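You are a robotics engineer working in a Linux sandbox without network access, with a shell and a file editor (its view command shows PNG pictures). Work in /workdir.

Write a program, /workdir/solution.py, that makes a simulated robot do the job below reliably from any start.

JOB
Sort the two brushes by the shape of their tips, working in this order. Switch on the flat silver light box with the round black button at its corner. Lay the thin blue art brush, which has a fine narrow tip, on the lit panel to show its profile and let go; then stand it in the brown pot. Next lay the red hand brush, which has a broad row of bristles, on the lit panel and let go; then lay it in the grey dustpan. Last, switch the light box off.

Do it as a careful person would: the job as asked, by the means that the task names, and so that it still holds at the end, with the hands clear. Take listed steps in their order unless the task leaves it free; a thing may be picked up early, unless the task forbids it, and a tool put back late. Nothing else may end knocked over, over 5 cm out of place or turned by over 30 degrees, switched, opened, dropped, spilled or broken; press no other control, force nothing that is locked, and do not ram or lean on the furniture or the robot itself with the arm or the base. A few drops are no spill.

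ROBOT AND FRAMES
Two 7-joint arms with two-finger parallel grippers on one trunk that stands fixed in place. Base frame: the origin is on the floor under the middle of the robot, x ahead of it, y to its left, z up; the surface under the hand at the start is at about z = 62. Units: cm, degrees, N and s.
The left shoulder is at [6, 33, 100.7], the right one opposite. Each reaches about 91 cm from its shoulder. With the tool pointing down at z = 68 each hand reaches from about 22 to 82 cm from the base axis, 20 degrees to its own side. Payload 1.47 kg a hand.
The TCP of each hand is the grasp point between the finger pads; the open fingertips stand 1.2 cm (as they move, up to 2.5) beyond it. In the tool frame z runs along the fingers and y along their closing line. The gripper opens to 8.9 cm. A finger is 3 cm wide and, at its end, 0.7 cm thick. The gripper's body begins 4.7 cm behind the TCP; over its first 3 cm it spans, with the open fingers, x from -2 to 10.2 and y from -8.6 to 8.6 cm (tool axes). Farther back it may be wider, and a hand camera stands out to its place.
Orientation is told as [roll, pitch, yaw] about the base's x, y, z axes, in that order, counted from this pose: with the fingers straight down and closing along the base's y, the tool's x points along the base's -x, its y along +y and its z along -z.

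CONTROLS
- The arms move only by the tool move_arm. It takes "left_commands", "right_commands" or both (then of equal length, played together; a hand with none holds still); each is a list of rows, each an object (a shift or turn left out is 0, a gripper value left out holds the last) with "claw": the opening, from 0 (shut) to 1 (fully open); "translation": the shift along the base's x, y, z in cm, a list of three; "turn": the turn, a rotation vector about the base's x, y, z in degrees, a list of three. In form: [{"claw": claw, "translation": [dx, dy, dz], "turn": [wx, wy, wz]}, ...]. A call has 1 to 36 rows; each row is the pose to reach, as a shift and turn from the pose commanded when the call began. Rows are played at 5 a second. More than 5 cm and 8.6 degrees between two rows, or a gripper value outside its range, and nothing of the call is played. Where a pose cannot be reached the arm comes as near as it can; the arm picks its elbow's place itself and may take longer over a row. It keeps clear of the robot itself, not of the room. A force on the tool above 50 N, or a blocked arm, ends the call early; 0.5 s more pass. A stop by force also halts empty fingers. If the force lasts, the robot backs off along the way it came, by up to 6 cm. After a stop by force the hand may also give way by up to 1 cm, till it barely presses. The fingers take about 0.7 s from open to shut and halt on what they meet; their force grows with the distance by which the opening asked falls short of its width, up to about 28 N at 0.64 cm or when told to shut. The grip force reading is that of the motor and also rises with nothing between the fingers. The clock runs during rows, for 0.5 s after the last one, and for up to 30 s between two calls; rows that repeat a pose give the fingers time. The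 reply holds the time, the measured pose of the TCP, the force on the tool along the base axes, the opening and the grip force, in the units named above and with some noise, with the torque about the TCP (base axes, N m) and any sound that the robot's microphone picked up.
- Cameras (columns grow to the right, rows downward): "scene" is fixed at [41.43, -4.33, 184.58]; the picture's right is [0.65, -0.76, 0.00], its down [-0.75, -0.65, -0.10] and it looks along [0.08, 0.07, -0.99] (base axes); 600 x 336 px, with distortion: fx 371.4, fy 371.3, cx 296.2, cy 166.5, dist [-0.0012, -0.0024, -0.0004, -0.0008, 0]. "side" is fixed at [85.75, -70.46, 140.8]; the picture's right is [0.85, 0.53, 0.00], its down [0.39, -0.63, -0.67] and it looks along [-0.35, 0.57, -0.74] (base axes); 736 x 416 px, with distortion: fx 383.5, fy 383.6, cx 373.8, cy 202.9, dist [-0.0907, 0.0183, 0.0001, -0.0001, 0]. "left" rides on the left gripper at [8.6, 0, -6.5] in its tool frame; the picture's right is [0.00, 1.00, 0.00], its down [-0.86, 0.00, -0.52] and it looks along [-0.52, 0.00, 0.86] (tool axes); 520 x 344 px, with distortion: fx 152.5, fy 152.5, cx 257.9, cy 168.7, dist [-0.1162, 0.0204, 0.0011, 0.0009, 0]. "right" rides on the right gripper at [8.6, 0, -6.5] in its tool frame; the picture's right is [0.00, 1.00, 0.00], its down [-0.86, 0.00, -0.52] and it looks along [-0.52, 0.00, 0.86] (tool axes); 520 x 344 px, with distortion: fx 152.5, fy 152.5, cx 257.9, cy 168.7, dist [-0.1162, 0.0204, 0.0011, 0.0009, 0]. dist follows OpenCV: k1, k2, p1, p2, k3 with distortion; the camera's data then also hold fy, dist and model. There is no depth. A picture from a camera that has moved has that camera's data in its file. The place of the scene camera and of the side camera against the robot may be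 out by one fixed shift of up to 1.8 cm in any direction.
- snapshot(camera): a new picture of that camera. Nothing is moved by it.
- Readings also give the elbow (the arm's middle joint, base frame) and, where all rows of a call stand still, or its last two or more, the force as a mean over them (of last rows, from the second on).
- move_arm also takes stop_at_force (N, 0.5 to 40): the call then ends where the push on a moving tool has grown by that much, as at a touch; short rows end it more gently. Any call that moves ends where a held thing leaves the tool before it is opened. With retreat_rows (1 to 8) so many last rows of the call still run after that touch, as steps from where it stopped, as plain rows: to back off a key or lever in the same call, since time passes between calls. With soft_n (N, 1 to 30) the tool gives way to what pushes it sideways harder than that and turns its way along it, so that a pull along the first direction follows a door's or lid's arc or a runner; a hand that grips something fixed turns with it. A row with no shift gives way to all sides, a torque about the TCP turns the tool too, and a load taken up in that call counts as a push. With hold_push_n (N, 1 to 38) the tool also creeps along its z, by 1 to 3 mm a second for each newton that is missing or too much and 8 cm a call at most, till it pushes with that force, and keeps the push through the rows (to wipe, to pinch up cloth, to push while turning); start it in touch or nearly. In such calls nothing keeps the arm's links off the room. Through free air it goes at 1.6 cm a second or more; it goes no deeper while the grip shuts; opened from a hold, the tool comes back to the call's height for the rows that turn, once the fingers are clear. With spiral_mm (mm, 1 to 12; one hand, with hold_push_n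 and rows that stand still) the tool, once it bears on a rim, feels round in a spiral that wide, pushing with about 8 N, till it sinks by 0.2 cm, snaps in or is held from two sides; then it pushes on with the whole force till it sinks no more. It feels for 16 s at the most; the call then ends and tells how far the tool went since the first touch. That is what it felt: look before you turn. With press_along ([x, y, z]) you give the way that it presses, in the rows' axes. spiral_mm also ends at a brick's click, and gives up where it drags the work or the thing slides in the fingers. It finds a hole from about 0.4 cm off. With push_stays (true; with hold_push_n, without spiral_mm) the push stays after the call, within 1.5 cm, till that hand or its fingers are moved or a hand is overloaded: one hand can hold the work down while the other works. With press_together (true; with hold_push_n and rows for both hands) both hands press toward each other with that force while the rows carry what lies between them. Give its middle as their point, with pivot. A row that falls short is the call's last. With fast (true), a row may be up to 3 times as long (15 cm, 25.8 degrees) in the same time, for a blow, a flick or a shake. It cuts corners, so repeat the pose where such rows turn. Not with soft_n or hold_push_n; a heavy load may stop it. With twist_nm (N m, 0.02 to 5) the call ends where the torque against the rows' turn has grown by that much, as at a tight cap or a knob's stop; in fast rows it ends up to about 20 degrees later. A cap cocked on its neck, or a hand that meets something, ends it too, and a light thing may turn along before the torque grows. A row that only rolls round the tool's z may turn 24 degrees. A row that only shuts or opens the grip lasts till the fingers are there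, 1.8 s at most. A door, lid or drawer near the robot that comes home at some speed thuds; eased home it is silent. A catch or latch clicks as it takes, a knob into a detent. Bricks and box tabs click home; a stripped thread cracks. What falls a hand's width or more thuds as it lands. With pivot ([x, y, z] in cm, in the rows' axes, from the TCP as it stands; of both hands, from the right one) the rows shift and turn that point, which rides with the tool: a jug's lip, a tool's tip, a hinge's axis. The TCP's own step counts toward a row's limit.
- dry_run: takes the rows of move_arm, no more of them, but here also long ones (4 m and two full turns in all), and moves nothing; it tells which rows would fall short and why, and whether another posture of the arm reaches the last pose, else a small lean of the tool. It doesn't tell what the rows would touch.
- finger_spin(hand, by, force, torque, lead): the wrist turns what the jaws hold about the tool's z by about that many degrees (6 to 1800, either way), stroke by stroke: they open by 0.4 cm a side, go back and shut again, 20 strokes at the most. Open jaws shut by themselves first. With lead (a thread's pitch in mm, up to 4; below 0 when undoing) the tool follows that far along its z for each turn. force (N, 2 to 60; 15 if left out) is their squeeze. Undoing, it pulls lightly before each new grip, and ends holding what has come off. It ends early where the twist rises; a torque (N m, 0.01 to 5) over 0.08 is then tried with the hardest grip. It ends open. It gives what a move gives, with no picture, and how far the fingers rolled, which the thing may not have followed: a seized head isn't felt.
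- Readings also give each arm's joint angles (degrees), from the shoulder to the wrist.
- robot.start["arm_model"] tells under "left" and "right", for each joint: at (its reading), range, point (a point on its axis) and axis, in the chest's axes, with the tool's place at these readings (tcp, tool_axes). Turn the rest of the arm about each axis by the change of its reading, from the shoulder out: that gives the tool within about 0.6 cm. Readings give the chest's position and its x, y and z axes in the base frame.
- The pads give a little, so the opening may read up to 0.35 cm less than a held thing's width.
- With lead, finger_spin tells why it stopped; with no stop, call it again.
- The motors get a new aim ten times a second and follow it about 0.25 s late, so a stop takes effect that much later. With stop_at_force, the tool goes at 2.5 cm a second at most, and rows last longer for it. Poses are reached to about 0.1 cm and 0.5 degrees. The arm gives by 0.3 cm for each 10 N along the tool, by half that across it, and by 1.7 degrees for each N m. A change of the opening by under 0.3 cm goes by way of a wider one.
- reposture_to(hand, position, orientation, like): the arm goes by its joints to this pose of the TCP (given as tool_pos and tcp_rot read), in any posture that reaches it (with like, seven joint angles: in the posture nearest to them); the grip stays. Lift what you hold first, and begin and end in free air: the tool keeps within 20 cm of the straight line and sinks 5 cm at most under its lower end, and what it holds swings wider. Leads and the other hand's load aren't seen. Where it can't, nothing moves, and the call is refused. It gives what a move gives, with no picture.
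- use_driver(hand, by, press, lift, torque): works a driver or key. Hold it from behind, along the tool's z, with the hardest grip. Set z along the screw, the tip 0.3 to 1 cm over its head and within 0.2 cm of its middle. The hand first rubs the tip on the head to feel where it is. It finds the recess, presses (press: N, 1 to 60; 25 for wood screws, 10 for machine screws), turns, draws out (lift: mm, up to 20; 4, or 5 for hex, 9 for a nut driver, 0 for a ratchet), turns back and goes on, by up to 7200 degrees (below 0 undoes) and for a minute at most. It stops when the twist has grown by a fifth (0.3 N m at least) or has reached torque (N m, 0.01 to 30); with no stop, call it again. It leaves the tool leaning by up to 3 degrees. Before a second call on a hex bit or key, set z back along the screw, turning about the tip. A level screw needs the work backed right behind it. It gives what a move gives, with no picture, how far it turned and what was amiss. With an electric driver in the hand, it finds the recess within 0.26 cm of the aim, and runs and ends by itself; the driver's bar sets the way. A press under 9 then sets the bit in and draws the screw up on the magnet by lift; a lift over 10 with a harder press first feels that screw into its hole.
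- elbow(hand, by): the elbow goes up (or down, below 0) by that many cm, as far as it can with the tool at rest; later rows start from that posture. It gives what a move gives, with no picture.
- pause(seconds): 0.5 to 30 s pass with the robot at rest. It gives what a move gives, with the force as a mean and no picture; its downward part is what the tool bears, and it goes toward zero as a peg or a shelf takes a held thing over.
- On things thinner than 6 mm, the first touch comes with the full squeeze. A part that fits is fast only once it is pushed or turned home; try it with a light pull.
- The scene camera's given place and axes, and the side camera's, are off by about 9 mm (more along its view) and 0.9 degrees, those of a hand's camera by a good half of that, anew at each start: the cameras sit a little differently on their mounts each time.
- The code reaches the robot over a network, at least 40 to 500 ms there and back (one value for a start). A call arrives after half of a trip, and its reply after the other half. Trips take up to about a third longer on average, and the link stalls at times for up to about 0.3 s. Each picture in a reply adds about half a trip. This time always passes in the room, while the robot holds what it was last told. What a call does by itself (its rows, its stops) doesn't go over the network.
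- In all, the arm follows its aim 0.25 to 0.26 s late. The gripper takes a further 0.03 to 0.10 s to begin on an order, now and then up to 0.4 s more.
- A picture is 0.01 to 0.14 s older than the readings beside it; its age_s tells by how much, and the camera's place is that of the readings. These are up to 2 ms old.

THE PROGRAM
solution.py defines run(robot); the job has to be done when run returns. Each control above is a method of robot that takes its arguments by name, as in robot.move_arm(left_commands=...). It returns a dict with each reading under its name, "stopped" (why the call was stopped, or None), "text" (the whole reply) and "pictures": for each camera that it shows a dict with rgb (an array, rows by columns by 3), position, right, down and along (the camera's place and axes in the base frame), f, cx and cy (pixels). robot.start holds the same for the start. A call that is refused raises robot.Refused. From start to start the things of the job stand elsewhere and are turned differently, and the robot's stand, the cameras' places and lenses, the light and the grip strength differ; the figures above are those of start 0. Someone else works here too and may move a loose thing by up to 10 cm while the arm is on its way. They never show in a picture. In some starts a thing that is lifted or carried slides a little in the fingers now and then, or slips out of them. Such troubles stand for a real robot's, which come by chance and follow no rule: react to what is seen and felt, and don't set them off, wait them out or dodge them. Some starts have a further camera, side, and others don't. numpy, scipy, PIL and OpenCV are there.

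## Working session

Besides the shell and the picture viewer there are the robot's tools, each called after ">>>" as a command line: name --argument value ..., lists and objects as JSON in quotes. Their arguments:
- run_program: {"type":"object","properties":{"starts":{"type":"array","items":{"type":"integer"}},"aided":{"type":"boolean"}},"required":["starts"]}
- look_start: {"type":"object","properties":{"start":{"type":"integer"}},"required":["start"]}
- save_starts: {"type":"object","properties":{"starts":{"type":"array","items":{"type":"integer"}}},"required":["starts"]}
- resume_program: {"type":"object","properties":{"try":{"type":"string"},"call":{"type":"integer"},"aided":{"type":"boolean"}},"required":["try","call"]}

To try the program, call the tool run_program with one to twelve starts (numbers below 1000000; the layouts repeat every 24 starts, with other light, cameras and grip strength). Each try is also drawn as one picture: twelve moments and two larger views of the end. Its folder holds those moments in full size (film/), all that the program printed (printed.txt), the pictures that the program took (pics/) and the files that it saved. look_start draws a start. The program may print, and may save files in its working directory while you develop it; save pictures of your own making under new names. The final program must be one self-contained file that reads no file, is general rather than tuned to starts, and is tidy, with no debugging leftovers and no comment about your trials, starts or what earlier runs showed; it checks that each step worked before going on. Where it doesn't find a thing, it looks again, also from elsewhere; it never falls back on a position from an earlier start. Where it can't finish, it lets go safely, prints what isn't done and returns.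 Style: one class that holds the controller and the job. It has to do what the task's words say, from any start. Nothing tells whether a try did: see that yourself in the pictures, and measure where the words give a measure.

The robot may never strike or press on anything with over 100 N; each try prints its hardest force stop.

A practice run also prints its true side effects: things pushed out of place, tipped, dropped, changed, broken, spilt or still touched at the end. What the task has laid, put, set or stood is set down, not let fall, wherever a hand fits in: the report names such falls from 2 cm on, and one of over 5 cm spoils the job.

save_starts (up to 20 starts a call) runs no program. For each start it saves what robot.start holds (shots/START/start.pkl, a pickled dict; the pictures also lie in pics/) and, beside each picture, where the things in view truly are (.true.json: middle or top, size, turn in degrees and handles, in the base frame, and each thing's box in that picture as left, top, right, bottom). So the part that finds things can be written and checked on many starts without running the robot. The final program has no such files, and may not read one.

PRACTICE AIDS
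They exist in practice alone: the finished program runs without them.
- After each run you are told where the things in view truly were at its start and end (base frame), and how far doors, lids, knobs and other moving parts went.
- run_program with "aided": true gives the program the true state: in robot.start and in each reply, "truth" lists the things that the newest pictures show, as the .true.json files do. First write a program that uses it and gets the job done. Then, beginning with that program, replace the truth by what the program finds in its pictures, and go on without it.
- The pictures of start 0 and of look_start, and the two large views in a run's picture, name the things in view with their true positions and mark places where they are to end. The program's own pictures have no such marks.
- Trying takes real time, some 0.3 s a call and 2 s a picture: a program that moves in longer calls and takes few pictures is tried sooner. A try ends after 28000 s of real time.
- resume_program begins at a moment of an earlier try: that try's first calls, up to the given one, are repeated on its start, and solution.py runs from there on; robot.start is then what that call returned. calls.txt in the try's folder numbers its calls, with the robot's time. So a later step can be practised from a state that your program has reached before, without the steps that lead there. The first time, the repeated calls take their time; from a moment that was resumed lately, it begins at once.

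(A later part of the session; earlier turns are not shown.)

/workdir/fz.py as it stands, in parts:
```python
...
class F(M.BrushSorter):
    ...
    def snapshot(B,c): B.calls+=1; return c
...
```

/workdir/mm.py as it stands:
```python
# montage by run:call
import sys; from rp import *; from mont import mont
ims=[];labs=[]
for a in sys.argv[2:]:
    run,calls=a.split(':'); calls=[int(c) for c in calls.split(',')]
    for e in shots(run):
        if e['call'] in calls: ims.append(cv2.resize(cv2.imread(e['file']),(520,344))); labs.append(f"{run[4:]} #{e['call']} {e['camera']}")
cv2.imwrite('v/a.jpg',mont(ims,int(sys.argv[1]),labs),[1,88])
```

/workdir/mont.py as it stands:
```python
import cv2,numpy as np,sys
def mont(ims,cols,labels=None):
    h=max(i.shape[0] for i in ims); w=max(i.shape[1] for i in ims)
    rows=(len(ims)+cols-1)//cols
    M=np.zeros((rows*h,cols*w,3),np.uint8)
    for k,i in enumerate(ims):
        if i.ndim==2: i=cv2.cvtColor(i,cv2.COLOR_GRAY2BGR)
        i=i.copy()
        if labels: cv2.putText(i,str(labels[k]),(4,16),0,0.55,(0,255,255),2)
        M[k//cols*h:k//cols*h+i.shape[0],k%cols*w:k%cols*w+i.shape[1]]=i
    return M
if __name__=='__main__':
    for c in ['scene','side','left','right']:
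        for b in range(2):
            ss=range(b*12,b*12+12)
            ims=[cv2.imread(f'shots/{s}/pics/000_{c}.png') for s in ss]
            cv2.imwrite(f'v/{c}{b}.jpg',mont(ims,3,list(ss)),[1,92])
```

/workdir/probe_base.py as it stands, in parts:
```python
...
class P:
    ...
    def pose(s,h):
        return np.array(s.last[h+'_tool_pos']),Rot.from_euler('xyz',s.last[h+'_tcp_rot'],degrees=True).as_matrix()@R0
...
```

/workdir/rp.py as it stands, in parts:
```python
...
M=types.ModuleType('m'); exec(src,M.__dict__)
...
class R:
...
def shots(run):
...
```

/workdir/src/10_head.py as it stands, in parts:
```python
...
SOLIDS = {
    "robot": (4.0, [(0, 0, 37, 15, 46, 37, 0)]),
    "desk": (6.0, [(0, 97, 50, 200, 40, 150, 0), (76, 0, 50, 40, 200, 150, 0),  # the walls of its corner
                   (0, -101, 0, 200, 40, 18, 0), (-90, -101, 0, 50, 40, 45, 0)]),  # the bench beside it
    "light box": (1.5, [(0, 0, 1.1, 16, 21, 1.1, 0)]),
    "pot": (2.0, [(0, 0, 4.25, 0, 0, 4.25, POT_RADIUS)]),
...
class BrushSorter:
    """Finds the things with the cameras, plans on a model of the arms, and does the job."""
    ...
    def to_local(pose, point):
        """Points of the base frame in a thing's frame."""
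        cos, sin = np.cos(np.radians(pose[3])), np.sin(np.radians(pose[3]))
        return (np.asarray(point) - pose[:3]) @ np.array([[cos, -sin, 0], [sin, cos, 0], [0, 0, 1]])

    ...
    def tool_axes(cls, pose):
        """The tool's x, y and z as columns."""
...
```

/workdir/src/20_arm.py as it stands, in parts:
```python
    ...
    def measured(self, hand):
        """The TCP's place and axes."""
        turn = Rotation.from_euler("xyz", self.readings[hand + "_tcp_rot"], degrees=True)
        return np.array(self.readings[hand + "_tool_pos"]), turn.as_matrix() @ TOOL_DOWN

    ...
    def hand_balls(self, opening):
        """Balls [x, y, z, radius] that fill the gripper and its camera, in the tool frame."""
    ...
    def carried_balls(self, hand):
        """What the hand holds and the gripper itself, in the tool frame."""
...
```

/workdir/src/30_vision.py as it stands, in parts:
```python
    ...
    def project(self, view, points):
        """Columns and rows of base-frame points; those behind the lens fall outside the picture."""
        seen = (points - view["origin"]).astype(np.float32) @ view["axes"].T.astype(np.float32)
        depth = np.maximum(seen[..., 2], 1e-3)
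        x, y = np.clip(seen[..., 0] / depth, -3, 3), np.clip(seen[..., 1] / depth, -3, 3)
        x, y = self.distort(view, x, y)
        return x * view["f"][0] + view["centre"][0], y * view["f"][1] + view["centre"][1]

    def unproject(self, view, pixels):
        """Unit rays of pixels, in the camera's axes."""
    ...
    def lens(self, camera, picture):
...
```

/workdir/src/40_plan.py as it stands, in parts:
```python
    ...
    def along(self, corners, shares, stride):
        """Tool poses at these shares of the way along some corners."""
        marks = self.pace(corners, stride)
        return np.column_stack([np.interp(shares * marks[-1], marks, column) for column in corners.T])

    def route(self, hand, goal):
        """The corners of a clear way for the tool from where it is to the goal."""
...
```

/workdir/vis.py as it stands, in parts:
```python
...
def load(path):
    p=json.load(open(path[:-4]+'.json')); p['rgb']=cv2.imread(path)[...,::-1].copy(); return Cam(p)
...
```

```bash
cd /workdir && grep -v '^\s*$' runs/026_start99/printed.txt | sed -n 18,78p | cut -c1-200; python3 -c "
from rp import *
print([(e['call'],e['camera']) for e in shots('026_start99')][:20])"
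```

```text
   hand brush: True [ 46.2   3.2  62.  269.7]  d1.6 sc [(1.0, 1.0), (0.99, 1.0), (1.0, 1.0)] 
   art brush: True [ 40.8  13.   62.  265. ]  d1.4 sc [0, (0.6, 1.0), (0.55, 1.0)] 
#10 move r t17 p[44.9, -32.57, 109.68] r[0.0, 0.0, -27.0] F[0.3, -0.2, 0.6] w8.89 q[28, -19, -23, 113, -7, 84, -146] 
#11 elbo l t18 p[47.83, 18.06, 110.37] r[0.1, -14.0, 4.6] F[-0.6, -0.3, -0.1] w8.89 q[-13, -20, 30, 115, 5, 69, -160] 
#12 move l t21 p[58.19, -6.67, 84.81] r[0.2, 0.0, 44.8] F[-0.2, -0.1, 0.0] w0.0 q[18, 48, 31, 73, -24, 66, -86] 
#13 snap left
   pot: True [53.3 46.8 62.   0. ]  d1.5 sc [(0.69, 1.0)] 
   dustpan: False [ 62.2 -27.3  62.    0.1]  d2.4 sc [0] 
   hand brush: True [ 46.2   2.7  62.  270.9]  d1.0 sc [(0.99, 1.0)] 
   art brush: True [ 40.6  13.1  62.  264.6]  d1.3 sc [(0.64, 1.0)] 
   light box: True [ 72.1   9.9  62.  360.8]  d3.3 sc [(0.65, 0.75), 0] 
   glow [] -> 1.0012933015823364  (0.0s)
#14 move l t24 p[58.21, -6.68, 69.85] r[0.2, 0.0, 44.8] F[0.7, -0.2, 0.8] w0.0 q[20, 61, 26, 74, -29, 52, -83] 
#15 move l t28 p[58.25, -6.68, 66.66] r[0.1, 0.0, 44.8] F[1.0, 0.3, 1.8] w0.0 q[21, 65, 24, 72, -30, 49, -83] stopped in row 12 (left hand): the force on the tool changed by as much as was asked; the 
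#16 move l t30 p[58.09, -6.57, 84.74] r[-0.2, -0.1, 45.3] F[0.4, 0.8, 0.6] w0.0 q[18, 47, 30, 74, -24, 65, -85] 
#17 snap left
   glow [] -> 1.6981351375579834  (0.0s)
#18 elbo l t31 p[58.08, -6.67, 84.79] r[-0.2, -0.1, 45.2] F[-0.3, 0.2, 0.6] w0.0 q[24, 45, 20, 74, -16, 63, -89] 
#19 move l t33 p[61.72, 3.82, 83.85] r[-0.2, -19.8, 30.1] F[0.1, 1.1, -0.5] w8.87 q[21, 34, 13, 96, -35, 46, -95] 
#20 snap left
   light box: True [ 72.1   9.6  62.  360.8]  d1.0 sc [(0.73, 0.97), (1.0, 1.0)] 
   plan_grasp ['art brush', 'light box'] -> (np.float64(8.578578955410578), 'left', array([ -6.5,  -0. ,   2.6, 180. ,   0. ]), 0)  (2.0s)
#21 move l t39 p[41.11, 19.68, 76.36] r[-0.1, 0.1, 84.8] F[0.1, -0.5, 0.5] w3.04 q[7, 7, 13, 149, -4, 24, -71] 
#22 snap left
   pot: False [53.3 46.8 62.   0. ]  d1.5 sc [0] 
   dustpan: False [ 62.2 -27.3  62.    0.1]  d2.4 sc [0] 
   hand brush: False [ 46.2   2.7  62.  270.9]  d1.0 sc [0] 
   art brush: True [ 40.7  13.4  62.  264.9]  d0.6 sc [(0.87, 1.0)] 
#23 move l t41 p[41.04, 19.96, 73.49] r[-0.1, 0.0, 85.3] F[0.4, 0.0, -0.3] w3.04 q[8, 13, 11, 149, -8, 19, -69] 
#24 move l t47 p[41.23, 19.9, 64.49] r[-0.2, 0.1, 85.2] F[-0.1, 0.8, 0.8] w3.04 q[15, 32, 2, 144, -16, 4, -62] stopped in row 23 (left hand): the force on the tool changed by as much as was asked; the
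#25 snap left
   between_fingers ['left', 'art brush'] -> True  (0.0s)
#26 move l t48 p[41.23, 19.95, 64.56] r[-0.2, 0.1, 85.1] F[0.3, -0.2, 2.4] w0.6 q[15, 32, 2, 144, -16, 4, -62] 
#27 move l t50 p[41.14, 20.04, 68.56] r[0.2, 0.1, 85.2] F[0.4, -0.5, -0.3] w0.6 q[10, 23, 7, 146, -14, 11, -64] 
   plan_ending ['light box'] -> (np.float64(5.17504784371559), array([ 63. ,  16. ,  66.8, 810.8,   0. ]))  (0.5s)
#28 move l t55 p[62.91, 16.04, 74.72] r[-0.1, 0.1, 90.4] F[0.5, -0.1, 0.0] w0.6 q[8, 41, 10, 97, -10, 42, -67] 
#29 move l t59 p[62.94, 16.02, 66.77] r[-0.1, 0.3, 90.5] F[0.3, -0.8, 0.5] w0.6 q[9, 51, 9, 95, -11, 35, -66] stopped in row 21 (left hand): the force on the tool changed by as much as was asked; the 
   set_down [] -> -0.031569351228071696  (0.0s)
#30 move l t61 p[62.91, 15.92, 66.76] r[-0.1, -0.3, 90.9] F[-0.6, 0.3, 0.4] w3.08 q[9, 51, 8, 95, -12, 35, -65] 
#31 move l t63 p[62.91, 15.77, 78.74] r[0.3, -0.8, 90.9] F[-0.2, 0.0, 0.4] w3.08 q[8, 37, 11, 96, -10, 48, -66] 
#32 snap left
   pot: False [53.3 46.8 62.   0. ]  d1.5 sc [0] 
   dustpan: False [ 62.2 -27.3  62.    0.1]  d2.4 sc [0] 
   hand brush: False [ 46.2   2.7  62.  270.9]  d1.0 sc [0] 
   art brush: True [ 63.    9.2  64.2 269.5]  d0.6 sc [(0.98, 1.0), 0] 
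   light box: False [ 72.1   9.6  62.  360.8]  d1.0 sc [0, 0] 
   plan_grasp ['art brush', 'pot'] -> (np.float64(3.5085174135174486), 'left', array([  1.4,   0. ,   2.9,   0. , -22. ]), 0)  (0.5s)
   plan_grasp ['art brush', 'pot'] -> (np.float64(3.5085174135174486), 'left', array([  1.4,   0. ,   2.9,   0. , -22. ]), 0)  (0.5s)
#33 move l t70 p[53.94, 9.51, 87.75] r[0.3, 10.2, -179.5] F[0.0, 0.0, -0.1] w3.08 q[24, 12, 3, 120, -8, 39, 34] 
#34 move l t74 p[62.9, 3.17, 78.32] r[0.2, 21.5, -90.3] F[-0.4, 0.3, 1.1] w3.08 q[38, 58, -8, 61, -12, 74, 127] 
#35 snap left
   pot: False [53.3 46.8 62.   0. ]  d1.5 sc [0] 
   dustpan: False [ 62.2 -27.3  62.    0.1]  d2.4 sc [0] 
   hand brush: True [ 45.5   5.1  62.  251.3]  d0.9 sc [(0.59, 1.0)] 
   art brush: True [ 63.    9.3  64.2 272.1]  d0.6 sc [(0.97, 1.0), 0] 
#36 move l t77 p[63.26, 4.47, 75.46] r[0.2, 21.5, -87.8] F[-1.0, 0.0, 0.9] w3.08 q[37, 60, -8, 61, -11, 72, 129] 
#37 move l t82 p[63.18, 7.77, 67.05] r[0.1, 21.5, -87.9] F[0.4, 0.4, 0.5] w3.11 q[35, 65, -9, 67, -11, 61, 129] stopped in row 23 (left hand): the force on the tool changed by as much as was asked; th
#38 snap left
   between_fingers ['left', 'art brush'] -> True  (0.0s)
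#39 move l t84 p[63.18, 7.75, 67.09] r[0.1, 21.5, -87.9] F[-0.4, -0.9, -0.1] w0.92 q[35, 65, -9, 67, -11, 61, 129] 
#40 move l t86 p[63.14, 7.74, 71.05] r[0.1, 21.5, -87.9] F[-0.8, 0.7, 0.2] w0.92 q[36, 60, -9, 69, -11, 63, 128] 
[(1, 'scene'), (2, 'left'), (3, 'right'), (7, 'scene'), (8, 'left'), (9, 'right'), (13, 'left'), (17, 'left'), (20, 'left'), (22, 'left'), (25, 'left'), (32, 'left'), (35, 'left'), (38, 'left'), (43, 'left'), (46, 'left'), (49, 'left'), (51, 'left'), (54, 'left'), (57, 'left')]
```

View /workdir/runs/026_start99/film.png

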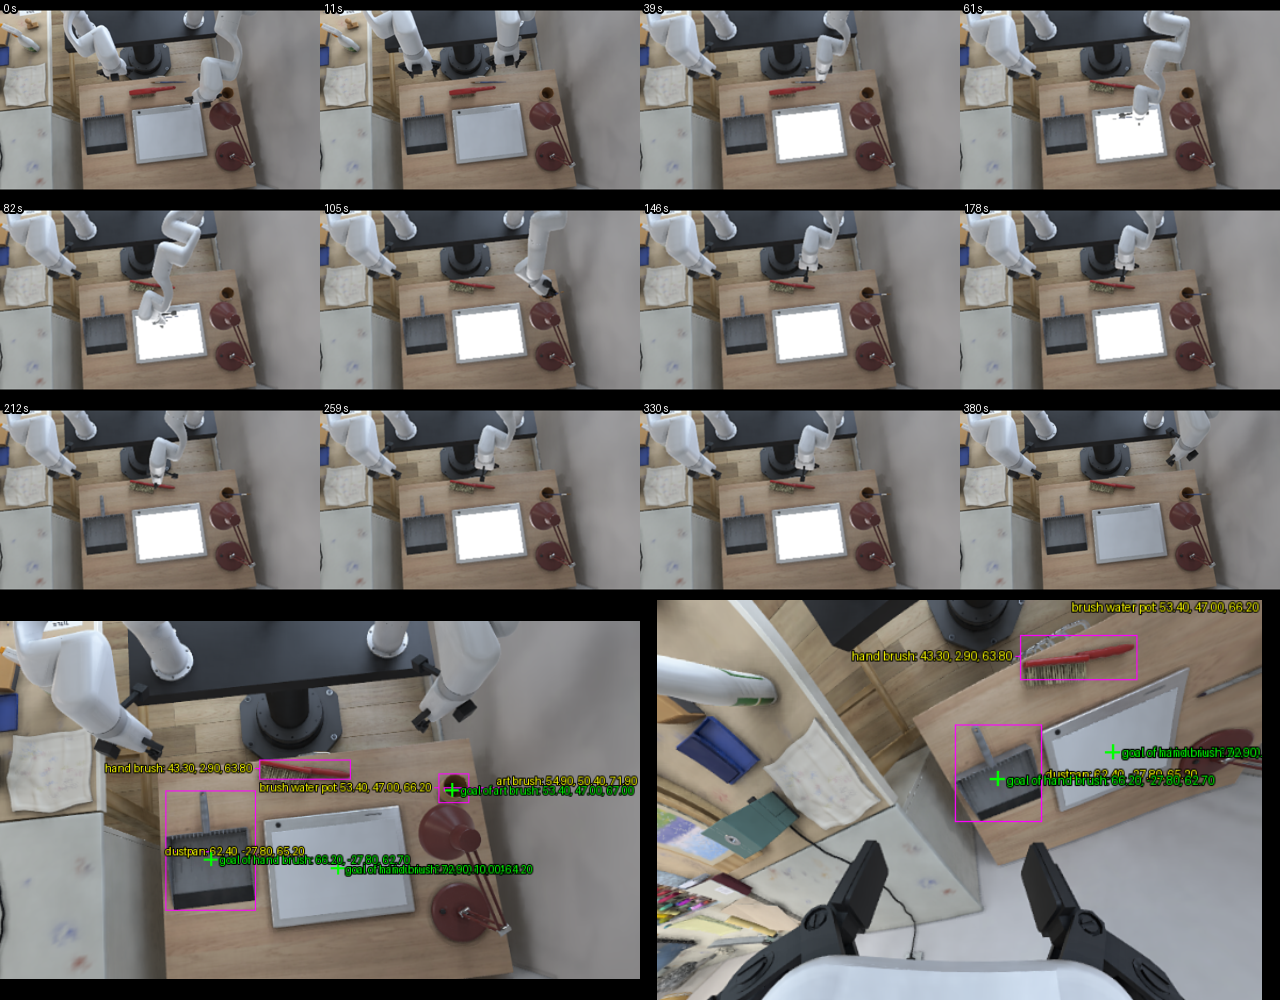

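```bash
cd /workdir && python3 mm.py 2 026_start99:20,22,25,32,35,38 && cat runs/026_start99/calls.txt | sed -n 18,34p | cut -c1-250
```

```text
18 30.9 s elbow
19 33.3 s move_arm
20 33.4 s snapshot
21 38.8 s move_arm
22 38.8 s snapshot
23 41.4 s move_arm
24 46.7 s move_arm
25 46.8 s snapshot
26 48.2 s move_arm
27 50.1 s move_arm
28 54.6 s move_arm
29 59.4 s move_arm
30 61.1 s move_arm
31 63.3 s move_arm
32 63.4 s snapshot
33 69.8 s move_arm
34 74.3 s move_arm
```

View /workdir/v/a.jpg

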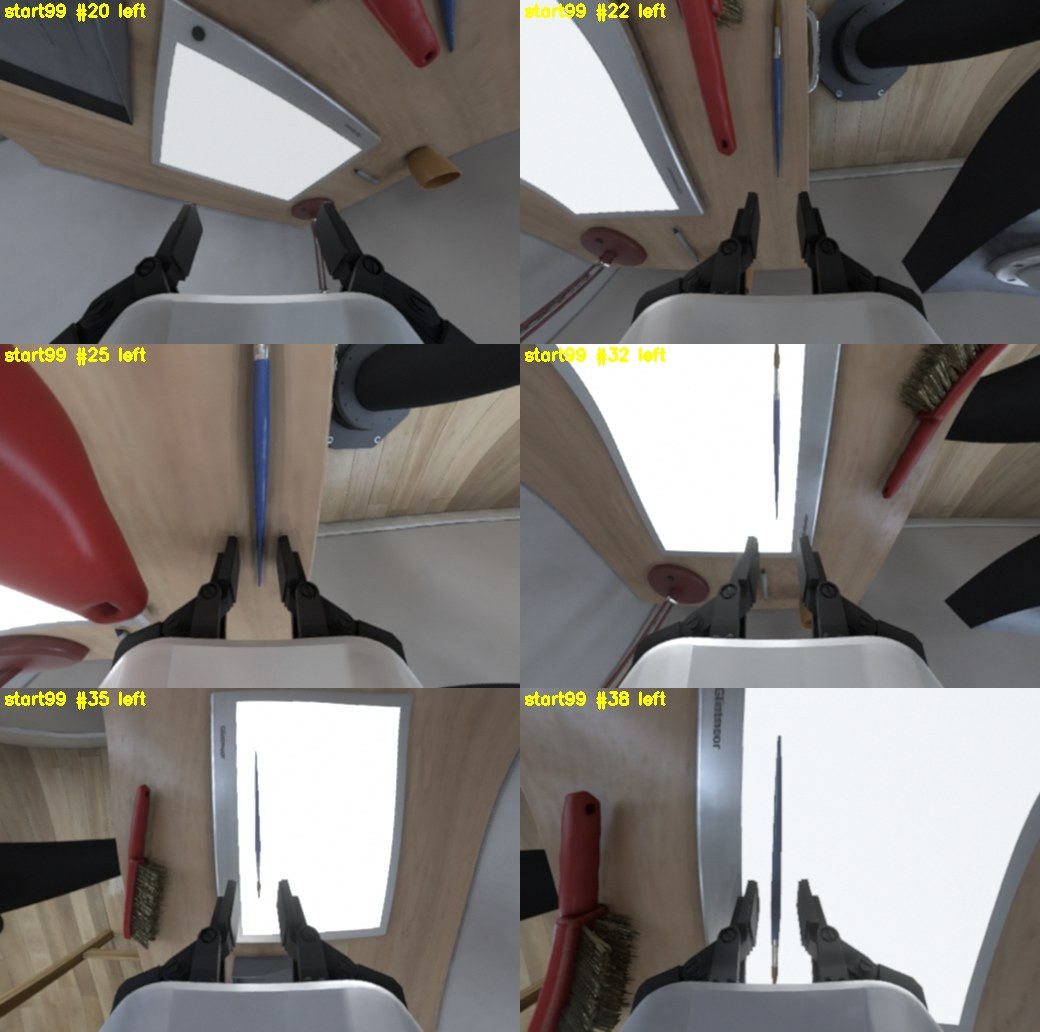

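```bash
cd /workdir && cat > t17.py <<'E'
from rp import *
E=list(shots('026_start99')); e=[x for x in E if x['call']==25][0]
B,view,p=e['make']()
print({k:v for k,v in B.things.items()})
B.holder,B.held,B.grasp='left','art brush',np.array([-6.5,0,2.6,180,0.])
B.readings['left_tool_pos']=[41.14, 20.04, 68.56];B.readings['left_tcp_rot']=[0.2,0.1,85.2];B.readings['left_width']=0.6;B.readings['left_joint angles']=[10, 23, 7, 146, -14, 11, -64]
B.shunned={'left':[],'right':[]}
r=B.route('left',np.array([63,16,74.8,90.8,0.]))
print(r)
corners=np.vstack([B.pose('left'),r])
P=B.along(corners,np.linspace(0,1,25),2.5)
balls=B.carried_balls('left')
def gap(pose,balls):
    mid=pose[:3]+balls[:,:3]@B.tool_axes(pose).T
    loc=B.to_local(B.things['hand brush'],mid); g=np.inf
    for b in np.array(M.SOLIDS['hand brush'][1]):
        g=np.minimum(g,np.linalg.norm(np.maximum(np.abs(loc-b[:3])-b[3:6],0),axis=1))
    g-=balls[:,3]; return g.min(),balls[g.argmin()]
for q in P: print(q,*gap(q,balls))
print(gap(np.array([41.23,19.9,64.49,85.2,0]),B.hand_balls(3.04)))
E
python3 t17.py; ls runs/026_start99/pics | head -30
```

```text
{'robot': array([0., 0., 0., 0.]), 'light box': array([ 72.1,   9.6,  62. , 360.8]), 'desk': array([74. ,  9. , 62. ,  0.8]), 'pot': array([53.3, 46.8, 62. ,  0. ]), 'dustpan': array([ 62.2, -27.3,  62. ,   0.1]), 'hand brush': array([ 46.2,   2.7,  62. , 270.9]), 'art brush': array([ 40.7,  13.4,  62. , 264.9]), 'lamp': array([70.3, 35.6, 99.6,  0. ])}
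[[41.1 20.  74.8 85.2 -0.1]
 [52.1 18.  74.8 88.  -0.1]
 [63.  16.  74.8 90.8  0. ]
 [63.  16.  74.8 90.8  0. ]]
[41.1 20.  68.6 85.2 -0.1] 2.3179074825223465 [ 0.6 -1.4 -1.6  1.1]
[41.1 20.  69.7 85.2 -0.1] 2.676378087101201 [ 0.6 -1.4 -1.6  1.1]
[41.1 20.  70.9 85.2 -0.1] 2.911322448151064 [ 0.8 -0.9  0.9  0.8]
[41.1 20.  72.1 85.2 -0.1] 3.1922880839726266 [ 1.  -0.7  1.9  0.6]
[41.1 20.  73.3 85.2 -0.1] 3.5395927920431056 [ 1.  -0.7  1.9  0.6]
[41.1 20.  74.5 85.2 -0.1] 4.167969167136816 [ 1.  -0.7  1.9  0.6]
[42.  19.9 74.8 85.4 -0.1] 3.7998231303524648 [ 3.6 -0.   2.1  0.5]
[43.2 19.7 74.8 85.7 -0.1] 3.0486509937616173 [ 3.6 -0.   2.1  0.5]
[44.3 19.4 74.8 86.  -0.1] 2.584969394061349 [ 3.6 -0.   2.1  0.5]
[45.5 19.2 74.8 86.3 -0.1] 2.4214351790759134 [15.3 -0.   2.1  0.5]
[46.7 19.  74.8 86.6 -0.1] 2.4200065561995667 [15.3 -0.   2.1  0.5]
[47.8 18.8 74.8 86.9 -0.1] 2.41857795179915 [15.3 -0.   2.1  0.5]
[49.  18.6 74.8 87.2 -0.1] 2.4227976057287606 [17.3 -0.   2.1  0.5]
[50.2 18.4 74.8 87.5 -0.1] 2.7384637783292205 [17.3 -0.   2.1  0.5]
[51.3 18.2 74.8 87.8 -0.1] 3.4511792621254376 [17.3 -0.   2.1  0.5]
[52.5 17.9 74.8 88.1 -0. ] 4.388578116384955 [17.3 -0.   2.1  0.5]
[53.7 17.7 74.8 88.4 -0. ] 5.444435454029601 [17.3 -0.   2.1  0.5]
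[54.8 17.5 74.8 88.7 -0. ] 6.565477234278109 [17.3 -0.   2.1  0.5]
[56.  17.3 74.8 89.  -0. ] 7.724937056198319 [17.3 -0.   2.1  0.5]
[57.2 17.1 74.8 89.3 -0. ] 8.908550797136126 [17.3 -0.   2.1  0.5]
[58.3 16.9 74.8 89.6 -0. ] 10.108200898217165 [17.3 -0.   2.1  0.5]
[59.5 16.6 74.8 89.9 -0. ] 11.318985713862237 [17.3 -0.   2.1  0.5]
[60.7 16.4 74.8 90.2 -0. ] 12.229364465310582 [ 0.   2.9 -3.6  1.5]
[61.8 16.2 74.8 90.5 -0. ] 13.145178434651873 [ 0.   2.9 -3.6  1.5]
[63.  16.  74.8 90.8  0. ] 14.093992069502985 [ 0.   2.9 -3.6  1.5]
(np.float64(1.2161818826425392), array([ 0. , -4.1, -3.6,  1.5]))
000_left.json
000_left.png
000_right.json
000_right.png
000_scene.json
000_scene.png
000_side.json
000_side.png
001_scene.json
001_scene.png
002_left.json
002_left.png
003_right.json
003_right.png
008_scene.json
008_scene.png
009_left.json
009_left.png
010_right.json
010_right.png
015_left.json
015_left.png
021_left.json
021_left.png
024_left.json
024_left.png
027_left.json
027_left.png
031_left.json
031_left.png
```

```bash
cd /workdir && cp solution.py /tmp/sol_debug.py && cat > solution.py <<'E'
import numpy as np
def run(robot):
    def show(tag):
        for cam in ("left",):
            r = robot.snapshot(camera=cam)
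            T = {t["name"]: t for t in r.get("truth", [])}
            print(tag, [(n, T[n].get("centre"), T[n].get("yaw"), T[n].get("tilt")) for n in ("art brush", "hand brush") if n in T])
    show("start")
    def go(d, n):
        r = robot.move_arm(left_commands=[{"translation": [x * (i + 1) / n for x in d], "claw": 0} for i in range(n)])
        print(r["left_tool_pos"], r["left_width"], r["left_ft_force"], r["stopped"])
    go([0, 0, 6.2], 4); show("up")
    for k in range(5):
        go([2.2, -0.4, 0], 2); show(k)
E
```

```text
(no output)
```

>>> resume_program --try "026_start99" --call 27 --aided true

```text
start 99: the program ran to its end; ended at 57 s after 13 calls; force stops 0; side effects: brush is still touched; picture: runs/027_start99/film.png
truly, at the start (base frame, cm): light box power button middle [58.0, -6.5, 64.2], slid to -0.0 (shut 0.0, open 0.2); art brush middle [40.5, 13.6, 62.5], turned -95.0 degrees; light box top top [72.9, 10.0, 64.2], turned -90.0 degrees; brush water pot middle [53.4, 47.0, 66.2], turned 163.0 degrees; hand brush middle [46.0, 3.1, 65.9], turned -90.0 degrees; dustpan middle [62.4, -27.8, 65.2], turned 0.0 degrees; desk lamp middle [80.5, 40.0, 84.8], turned -65.0 degrees; paper blending stump middle [66.0, 43.0, 62.7], turned -90.0 degrees; light box middle [72.0, 10.0, 63.1], turned -90.0 degrees; desk lamp switch middle [89.0, 38.8, 64.2], slid to -0.0 (shut 0.0, open 0.2)
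truly, at the end (base frame, cm): light box power button middle [58.0, -6.5, 64.2], slid to -0.0 (shut 0.0, open 0.2); art brush middle [51.5, 11.7, 72.5], turned -95.0 degrees; light box top top [72.9, 10.0, 64.2], turned -90.0 degrees; brush water pot middle [53.4, 47.0, 66.2], turned 163.0 degrees; hand brush middle [43.3, 2.9, 63.8], turned -108.0 degrees; dustpan middle [62.4, -27.8, 65.2], turned 0.0 degrees; light box middle [72.0, 10.0, 63.1], turned -90.0 degrees; top plan chest drawer middle [65.5, 7.0, 53.2], slid to 0.0 (shut 0.0, open 61.3); paper blending stump middle [66.0, 43.0, 62.7], turned -90.0 degrees; second plan chest drawer middle [65.5, 7.0, 43.1], slid to 0.0 (shut 0.0, open 61.3); desk lamp middle [80.5, 40.0, 84.8], turned -65.0 degrees; desk lamp switch middle [89.0, 38.8, 64.2], slid to -0.0 (shut 0.0, open 0.2)
truly, parts that move: light box power button slides from 0 (shut) to 2 (open) mm: -0 at the start, -0 to 1.4 on the way, -0 at the end; desk lamp switch slides from 0 (shut) to 2 (open) mm: -0 at the start, -0 to -0 on the way, -0 at the end; top plan chest drawer slides from 0 (shut) to 613 (open) mm: 0 at the start, 0 to 0 on the way, 0 at the end; second plan chest drawer slides from 0 (shut) to 613 (open) mm: 0 at the start, 0 to 0 on the way, 0 at the end; third plan chest drawer slides from 0 (shut) to 613 (open) mm: 0 at the start, 0 to 0 on the way, 0 at the end
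start [('art brush', [40.6, 13.7, 66.3], -95.0, 3), ('hand brush', [43.3, 2.9, 63.8], -108.0, 90)]
[41.14, 19.96, 74.79] 0.6 [1.0, 0.0, -0.8] None
up [('art brush', [40.6, 13.6, 72.6], -95.0, 3), ('hand brush', [43.3, 2.9, 63.8], -108.0, 90)]
[43.35, 19.59, 74.76] 0.6 [0.2, 0.8, 0.6] None
0 [('art brush', [42.8, 13.3, 72.5], -95.0, 3), ('hand brush', [43.3, 2.9, 63.8], -108.0, 90)]
[45.61, 19.11, 74.75] 0.6 [0.6, 0.0, -1.1] None
1 [('art brush', [45.0, 12.8, 72.5], -95.0, 3), ('hand brush', [43.3, 2.9, 63.8], -108.0, 90)]
[47.75, 18.79, 74.69] 0.6 [0.0, -0.3, -0.6] None
2 [('art brush', [47.2, 12.5, 72.5], -95.0, 3), ('hand brush', [43.3, 2.9, 63.8], -108.0, 90)]
[49.96, 18.44, 74.78] 0.6 [-0.2, 0.8, -0.8] None
3 [('art brush', [49.4, 12.1, 72.5], -95.0, 3), ('hand brush', [43.3, 2.9, 63.8], -108.0, 90)]
[52.02, 18.04, 74.78] 0.6 [0.1, 0.7, -0.4] None
4 [('art brush', [51.5, 11.7, 72.6], -95.0, 3), ('hand brush', [43.3, 2.9, 63.8], -108.0, 90)]
```

```bash
cd /workdir && cat > solution.py <<'E'
import numpy as np
def run(robot):
    def show(tag):
        T = {}
        for cam in ("left", "scene"):
            r = robot.snapshot(camera=cam)
            T.update({t["name"]: t for t in r.get("truth", [])})
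        print(tag, [(n, T[n].get("centre"), T[n].get("yaw"), T[n].get("tilt")) for n in ("art brush", "hand brush") if n in T])
    show("start")
    def go(d, n, **k):
        r = robot.move_arm(left_commands=[{"translation": [x * (i + 1) / n for x in d], **k} for i in range(n)])
        print(r["left_tool_pos"], r["left_width"], r["left_ft_force"], r["stopped"])
    go([0.15, 0, -3], 4); show("down")
    for k in range(6):
        go([0, 0, -1], 3); show(k)
    go([0, 0, 0], 2, claw=0); show("shut")
    go([0, 0, 4], 6, claw=0); show("up")
E
```

```text
(no output)
```

>>> resume_program --try "026_start99" --call 23 --aided true

```text
start 99: the program ran to its end; ended at 55 s after 29 calls; force stops 0; side effects: brush is still touched; picture: runs/028_start99/film.png
truly, at the start (base frame, cm): light box power button middle [58.0, -6.5, 64.2], slid to -0.0 (shut 0.0, open 0.2); art brush middle [40.5, 13.6, 62.5], turned -95.0 degrees; light box top top [72.9, 10.0, 64.2], turned -90.0 degrees; brush water pot middle [53.4, 47.0, 66.2], turned 163.0 degrees; hand brush middle [46.0, 3.1, 65.9], turned -90.0 degrees; dustpan middle [62.4, -27.8, 65.2], turned 0.0 degrees; desk lamp middle [80.5, 40.0, 84.8], turned -65.0 degrees; paper blending stump middle [66.0, 43.0, 62.7], turned -90.0 degrees; light box middle [72.0, 10.0, 63.1], turned -90.0 degrees; desk lamp switch middle [89.0, 38.8, 64.2], slid to -0.0 (shut 0.0, open 0.2)
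truly, at the end (base frame, cm): light box power button middle [58.0, -6.5, 64.2], slid to -0.0 (shut 0.0, open 0.2); art brush middle [40.8, 13.6, 65.2], turned -95.0 degrees; light box top top [72.9, 10.0, 64.2], turned -90.0 degrees; brush water pot middle [53.4, 47.0, 66.2], turned 163.0 degrees; hand brush middle [42.7, 2.9, 64.9], turned -97.0 degrees; dustpan middle [62.4, -27.8, 65.2], turned 0.0 degrees; top plan chest drawer middle [65.5, 7.0, 53.2], slid to 0.0 (shut 0.0, open 61.3); light box middle [72.0, 10.0, 63.1], turned -90.0 degrees; paper blending stump middle [66.0, 43.0, 62.7], turned -90.0 degrees; second plan chest drawer middle [65.5, 7.0, 43.1], slid to 0.0 (shut 0.0, open 61.3); third plan chest drawer middle [65.5, 7.0, 33.0], slid to 0.0 (shut 0.0, open 61.3)
truly, parts that move: light box power button slides from 0 (shut) to 2 (open) mm: -0 at the start, -0 to 1.4 on the way, -0 at the end; desk lamp switch slides from 0 (shut) to 2 (open) mm: -0 at the start, -0 to -0 on the way, -0 at the end; top plan chest drawer slides from 0 (shut) to 613 (open) mm: 0 at the start, 0 to 0 on the way, 0 at the end; second plan chest drawer slides from 0 (shut) to 613 (open) mm: 0 at the start, 0 to 0 on the way, 0 at the end; third plan chest drawer slides from 0 (shut) to 613 (open) mm: 0 at the start, 0 to 0 on the way, 0 at the end
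start [('art brush', [40.5, 13.6, 62.5], -95.0, 0), ('hand brush', [46.0, 3.1, 65.9], -90.0, 0)]
[41.3, 19.93, 70.5] 3.04 [1.0, 0.0, -0.7] None
down [('art brush', [40.5, 13.6, 62.5], -95.0, 0), ('hand brush', [46.0, 3.1, 65.9], -90.0, 0)]
[41.37, 19.89, 69.52] 3.04 [0.3, 0.8, 0.7] None
0 [('art brush', [40.5, 13.6, 62.5], -95.0, 0), ('hand brush', [46.0, 3.1, 65.9], -90.0, 0)]
[41.35, 19.88, 68.49] 3.04 [0.5, 0.1, -1.1] None
1 [('art brush', [40.5, 13.6, 62.5], -95.0, 0), ('hand brush', [46.0, 3.1, 65.9], -90.0, 0)]
[41.35, 19.89, 67.5] 3.04 [0.1, -0.3, -0.5] None
2 [('art brush', [40.5, 13.6, 62.5], -95.0, 0), ('hand brush', [46.0, 3.1, 65.9], -90.0, 0)]
[41.34, 19.91, 66.59] 3.04 [-0.1, 0.8, -0.7] None
3 [('art brush', [40.5, 13.6, 62.5], -95.0, 0), ('hand brush', [46.0, 3.1, 65.9], -90.0, 0)]
[41.31, 19.96, 65.58] 3.04 [0.0, 0.7, -0.4] None
4 [('art brush', [40.5, 13.6, 62.5], -95.0, 0), ('hand brush', [46.0, 3.1, 65.9], -90.0, 0)]
[41.3, 19.97, 64.57] 3.04 [-0.1, 0.6, 0.5] None
5 [('art brush', [40.5, 13.6, 62.5], -95.0, 0), ('hand brush', [46.1, 3.0, 65.9], -94.0, 15)]
[41.31, 19.96, 64.61] 0.56 [0.0, -0.9, 0.5] None
shut [('art brush', [40.8, 13.6, 62.5], -95.0, 1), ('hand brush', [46.0, 3.0, 65.9], -94.0, 15)]
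[41.3, 19.95, 68.49] 0.53 [-0.5, 0.7, -0.8] None
up [('art brush', [40.8, 13.6, 65.2], -95.0, 14), ('hand brush', [42.7, 2.9, 64.9], -97.0, 75)]
```

```bash
cd /workdir && cat > t18.py <<'E'
from rp import *
import sys
from mont import mont
ims=[];labs=[]
for s in sorted(glob.glob('shots/*/start.pkl'))[:40]:
    st=pickle.load(open(s,'rb'))
    if 'side' not in st['pictures']: continue
    B=M.BrushSorter(R(st))
    for cam in ('side',):
        p=st['pictures'][cam]; v=B.lens(cam,p)
        for h in ('right',):
            tcp,tool=B.measured(h)
            c=tcp+tool@np.array([6,0,-7]); x,y=B.project(v,c[None]); x,y=int(x[0]),int(y[0])
            if 60<x<p['rgb'].shape[1]-60 and 60<y<p['rgb'].shape[0]-60:
                im=cv2.resize(p['rgb'][y-60:y+60,x-60:x+60,::-1],None,fx=3,fy=3,interpolation=cv2.INTER_CUBIC)
                ims.append(im); labs.append(s.split('/')[1])
cv2.imwrite('v/a.jpg',mont(ims[:9],3,labs[:9]),[1,88]); print(len(ims))
E
python3 t18.py
```

```text
32
```

View /workdir/v/a.jpg

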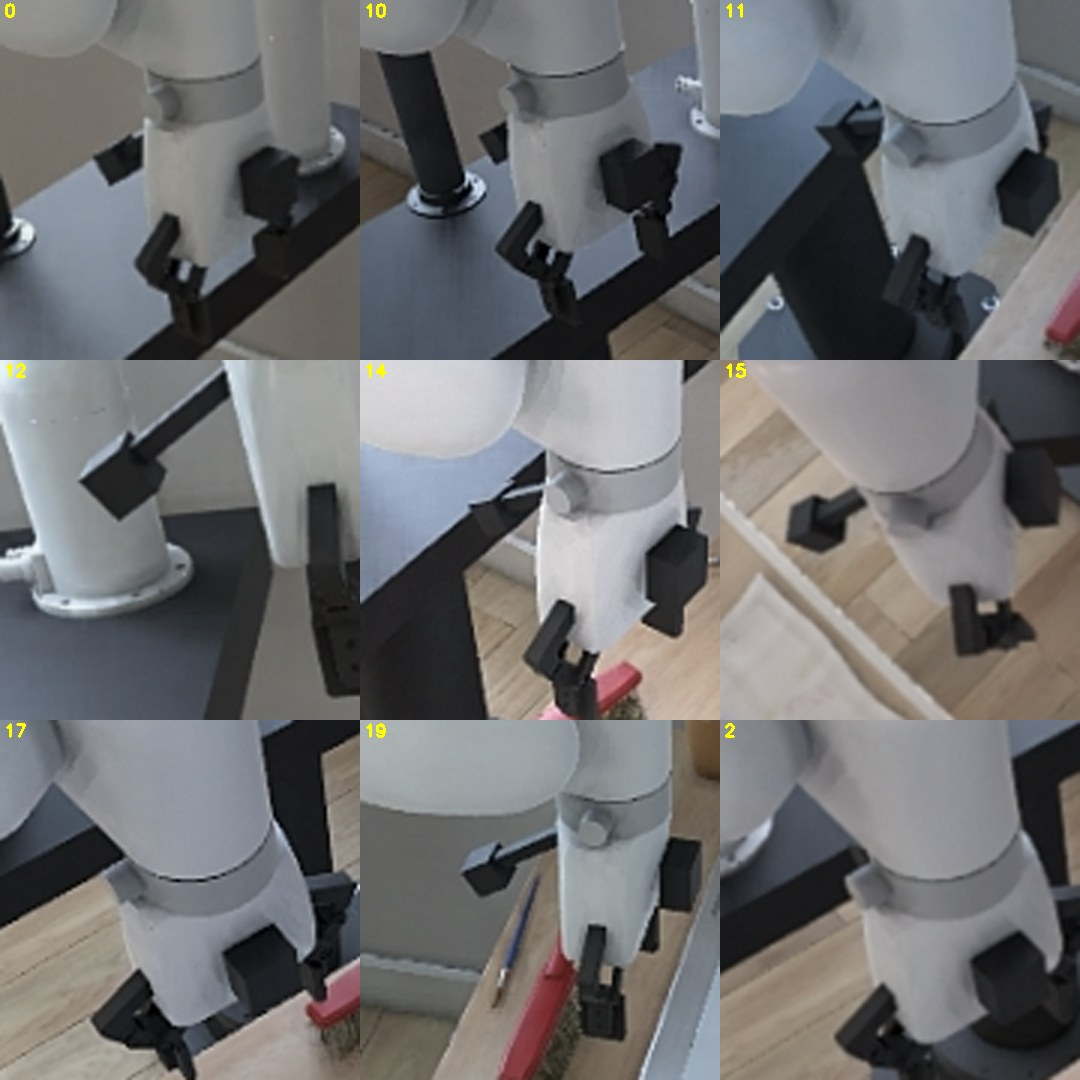

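```bash
cd /workdir && cat > t19.py <<'E'
from rp import *
E=list(shots('026_start99')); e=[x for x in E if x['call']==25][0]
B,view,p=e['make']()
tcp,tool=B.measured('left')
o=(view['origin']-tcp)@tool; print('cam',o)
im=cv2.resize(p['rgb'][...,::-1],None,fx=2,fy=2,interpolation=cv2.INTER_CUBIC)
for px in [(258,294),(200,295),(170,298),(150,304),(135,313),(120,328),(108,343),(146,258),(140,270)]:
    r=(B.unproject(view,np.array([px],float))@view['axes'])[0]@tool
    print(px,[o+r*(x-o[0])/r[0] for x in (1.8,2.2,2.8)])
    cv2.circle(im,(px[0]*2,px[1]*2),3,(0,255,0),-1)
for b in B.hand_balls(3.04)[:-6]:
    c=tcp+tool@b[:3]; x,y=B.project(view,c[None]); d=np.linalg.norm(c-view['origin'])
    # outline
    n=(c-view['origin'])/d; u=np.cross(n,[1,0,0.3]);u/=np.linalg.norm(u);w=np.cross(n,u)
    a=np.linspace(0,6.3,40); P=c+b[3]*(np.cos(a)[:,None]*u+np.sin(a)[:,None]*w); x,y=B.project(view,P)
    cv2.polylines(im,[np.stack([x*2,y*2],1).astype(np.int32)],True,(0,255,255),1)
cv2.imwrite('v/a.jpg',im)
E
python3 t19.py
```

```text
cam [ 8.9 -0.1 -6.6]
(258, 294) [array([ 1.8, -0. , -4.4]), array([ 2.2, -0. , -4.5]), array([ 2.8, -0. , -4.7])]
(200, 295) [array([ 1.8, -2.4, -4.5]), array([ 2.2, -2.2, -4.7]), array([ 2.8, -2. , -4.8])]
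(170, 298) [array([ 1.8, -3.5, -4.7]), array([ 2.2, -3.3, -4.8]), array([ 2.8, -3. , -5. ])]
(150, 304) [array([ 1.8, -4.2, -5. ]), array([ 2.2, -4. , -5.1]), array([ 2.8, -3.7, -5.2])]
(135, 313) [array([ 1.8, -4.7, -5.3]), array([ 2.2, -4.4, -5.4]), array([ 2.8, -4. , -5.5])]
(120, 328) [array([ 1.8, -4.9, -5.7]), array([ 2.2, -4.7, -5.7]), array([ 2.8, -4.2, -5.8])]
(108, 343) [array([ 1.8, -5. , -6. ]), array([ 2.2, -4.8, -6. ]), array([ 2.8, -4.3, -6.1])]
(146, 258) [array([ 1.8, -5.5, -3.2]), array([ 2.2, -5.2, -3.4]), array([ 2.8, -4.7, -3.7])]
(140, 270) [array([ 1.8, -5.4, -3.8]), array([ 2.2, -5.1, -3.9]), array([ 2.8, -4.7, -4.2])]
```

View /workdir/v/a.jpg

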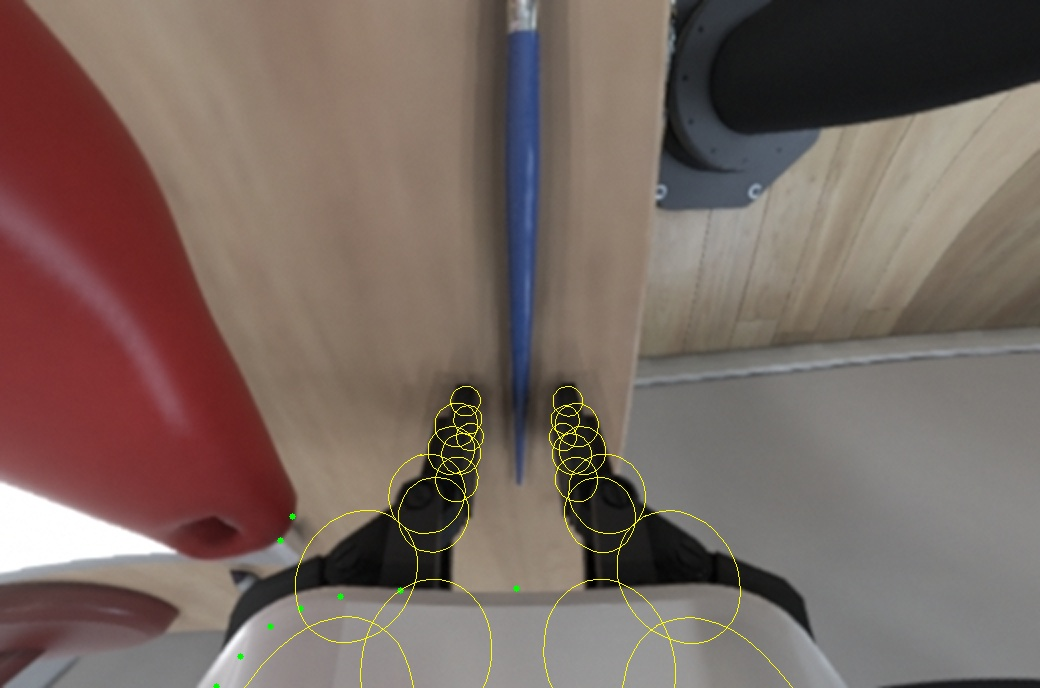

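```bash
cd /workdir && cat > solution.py <<'E'
import numpy as np
def run(robot):
    def show(tag):
        T = {}
        for cam in ("left",):
            r = robot.snapshot(camera=cam)
            T.update({t["name"]: t for t in r.get("truth", [])})
        print(tag, [(n, T[n].get("centre"), T[n].get("yaw"), T[n].get("tilt")) for n in ("hand brush",) if n in T])
    show("start")
    def go(d, n, **k):
        r = robot.move_arm(left_commands=[{"translation": [x * (i + 1) / n for x in d], **k} for i in range(n)])
        print(r["left_tool_pos"], r["left_width"], r["left_ft_force"], r["stopped"], end=" ")
    go([0.15, 4, -3], 4); show("down")
    go([0, 0, -5.9], 14); show("down")
    for k in range(7):
        go([0.5, 0, 0], 2); show(k)
E
```

```text
(no output)
```

>>> resume_program --try "026_start99" --call 23 --aided true

```text
start 99: the program ran to its end; ended at 54 s after 19 calls; force stops 0; side effects: brush is still touched; picture: runs/029_start99/film.png
truly, at the start (base frame, cm): light box power button middle [58.0, -6.5, 64.2], slid to -0.0 (shut 0.0, open 0.2); art brush middle [40.5, 13.6, 62.5], turned -95.0 degrees; light box top top [72.9, 10.0, 64.2], turned -90.0 degrees; brush water pot middle [53.4, 47.0, 66.2], turned 163.0 degrees; hand brush middle [46.0, 3.1, 65.9], turned -90.0 degrees; dustpan middle [62.4, -27.8, 65.2], turned 0.0 degrees; desk lamp middle [80.5, 40.0, 84.8], turned -65.0 degrees; paper blending stump middle [66.0, 43.0, 62.7], turned -90.0 degrees; light box middle [72.0, 10.0, 63.1], turned -90.0 degrees; desk lamp switch middle [89.0, 38.8, 64.2], slid to -0.0 (shut 0.0, open 0.2)
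truly, at the end (base frame, cm): light box power button middle [58.0, -6.5, 64.2], slid to -0.0 (shut 0.0, open 0.2); art brush middle [41.5, 13.6, 62.5], turned -101.0 degrees; light box top top [72.9, 10.0, 64.2], turned -90.0 degrees; brush water pot middle [53.4, 47.0, 66.2], turned 163.0 degrees; hand brush middle [46.0, 3.1, 65.9], turned -90.0 degrees; dustpan middle [62.4, -27.8, 65.2], turned 0.0 degrees; paper blending stump middle [66.0, 43.0, 62.7], turned -90.0 degrees; top plan chest drawer middle [65.5, 7.0, 53.2], slid to 0.0 (shut 0.0, open 61.3); light box middle [72.0, 10.0, 63.1], turned -90.0 degrees; second plan chest drawer middle [65.5, 7.0, 43.1], slid to 0.0 (shut 0.0, open 61.3); third plan chest drawer middle [65.5, 7.0, 33.0], slid to 0.0 (shut 0.0, open 61.3); desk lamp middle [80.5, 40.0, 84.8], turned -65.0 degrees
truly, parts that move: light box power button slides from 0 (shut) to 2 (open) mm: -0 at the start, -0 to -0 on the way, -0 at the end; desk lamp switch slides from 0 (shut) to 2 (open) mm: -0 at the start, -0 to -0 on the way, -0 at the end; top plan chest drawer slides from 0 (shut) to 613 (open) mm: 0 at the start, 0 to 0 on the way, 0 at the end; second plan chest drawer slides from 0 (shut) to 613 (open) mm: 0 at the start, 0 to 0 on the way, 0 at the end; third plan chest drawer slides from 0 (shut) to 613 (open) mm: 0 at the start, 0 to 0 on the way, 0 at the end
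start [('hand brush', [46.0, 3.1, 65.9], -90.0, 0)]
[41.28, 23.91, 70.46] 3.04 [1.0, 0.0, -0.7] None down [('hand brush', [46.0, 3.1, 65.9], -90.0, 0)]
[41.39, 23.92, 64.55] 3.04 [0.2, 0.8, 0.7] None down [('hand brush', [46.0, 3.1, 65.9], -90.0, 0)]
[41.85, 23.85, 64.55] 3.04 [0.6, 0.1, -1.1] None 0 [('hand brush', [46.0, 3.1, 65.9], -90.0, 0)]
[42.37, 23.89, 64.56] 3.04 [0.1, -0.3, -0.5] None 1 [('hand brush', [46.0, 3.1, 65.9], -90.0, 0)]
[42.84, 23.91, 64.57] 3.04 [-0.2, 0.8, -0.7] None 2 [('hand brush', [46.0, 3.1, 65.9], -90.0, 0)]
[43.37, 23.98, 64.67] 3.04 [0.0, 0.6, -0.4] None 3 [('hand brush', [46.0, 3.1, 65.9], -90.0, 0)]
[43.72, 23.91, 64.67] 3.08 [-1.6, 0.5, 2.5] None 4 [('hand brush', [46.0, 3.1, 65.9], -90.0, 0)]
[44.27, 23.88, 64.75] 3.08 [-2.6, -1.0, 3.5] None 5 [('hand brush', [46.0, 3.1, 65.9], -90.0, 0)]
[44.87, 23.96, 64.75] 3.08 [-1.5, -0.1, 3.9] None 6 [('hand brush', [46.0, 3.1, 65.9], -90.0, 0)]
```

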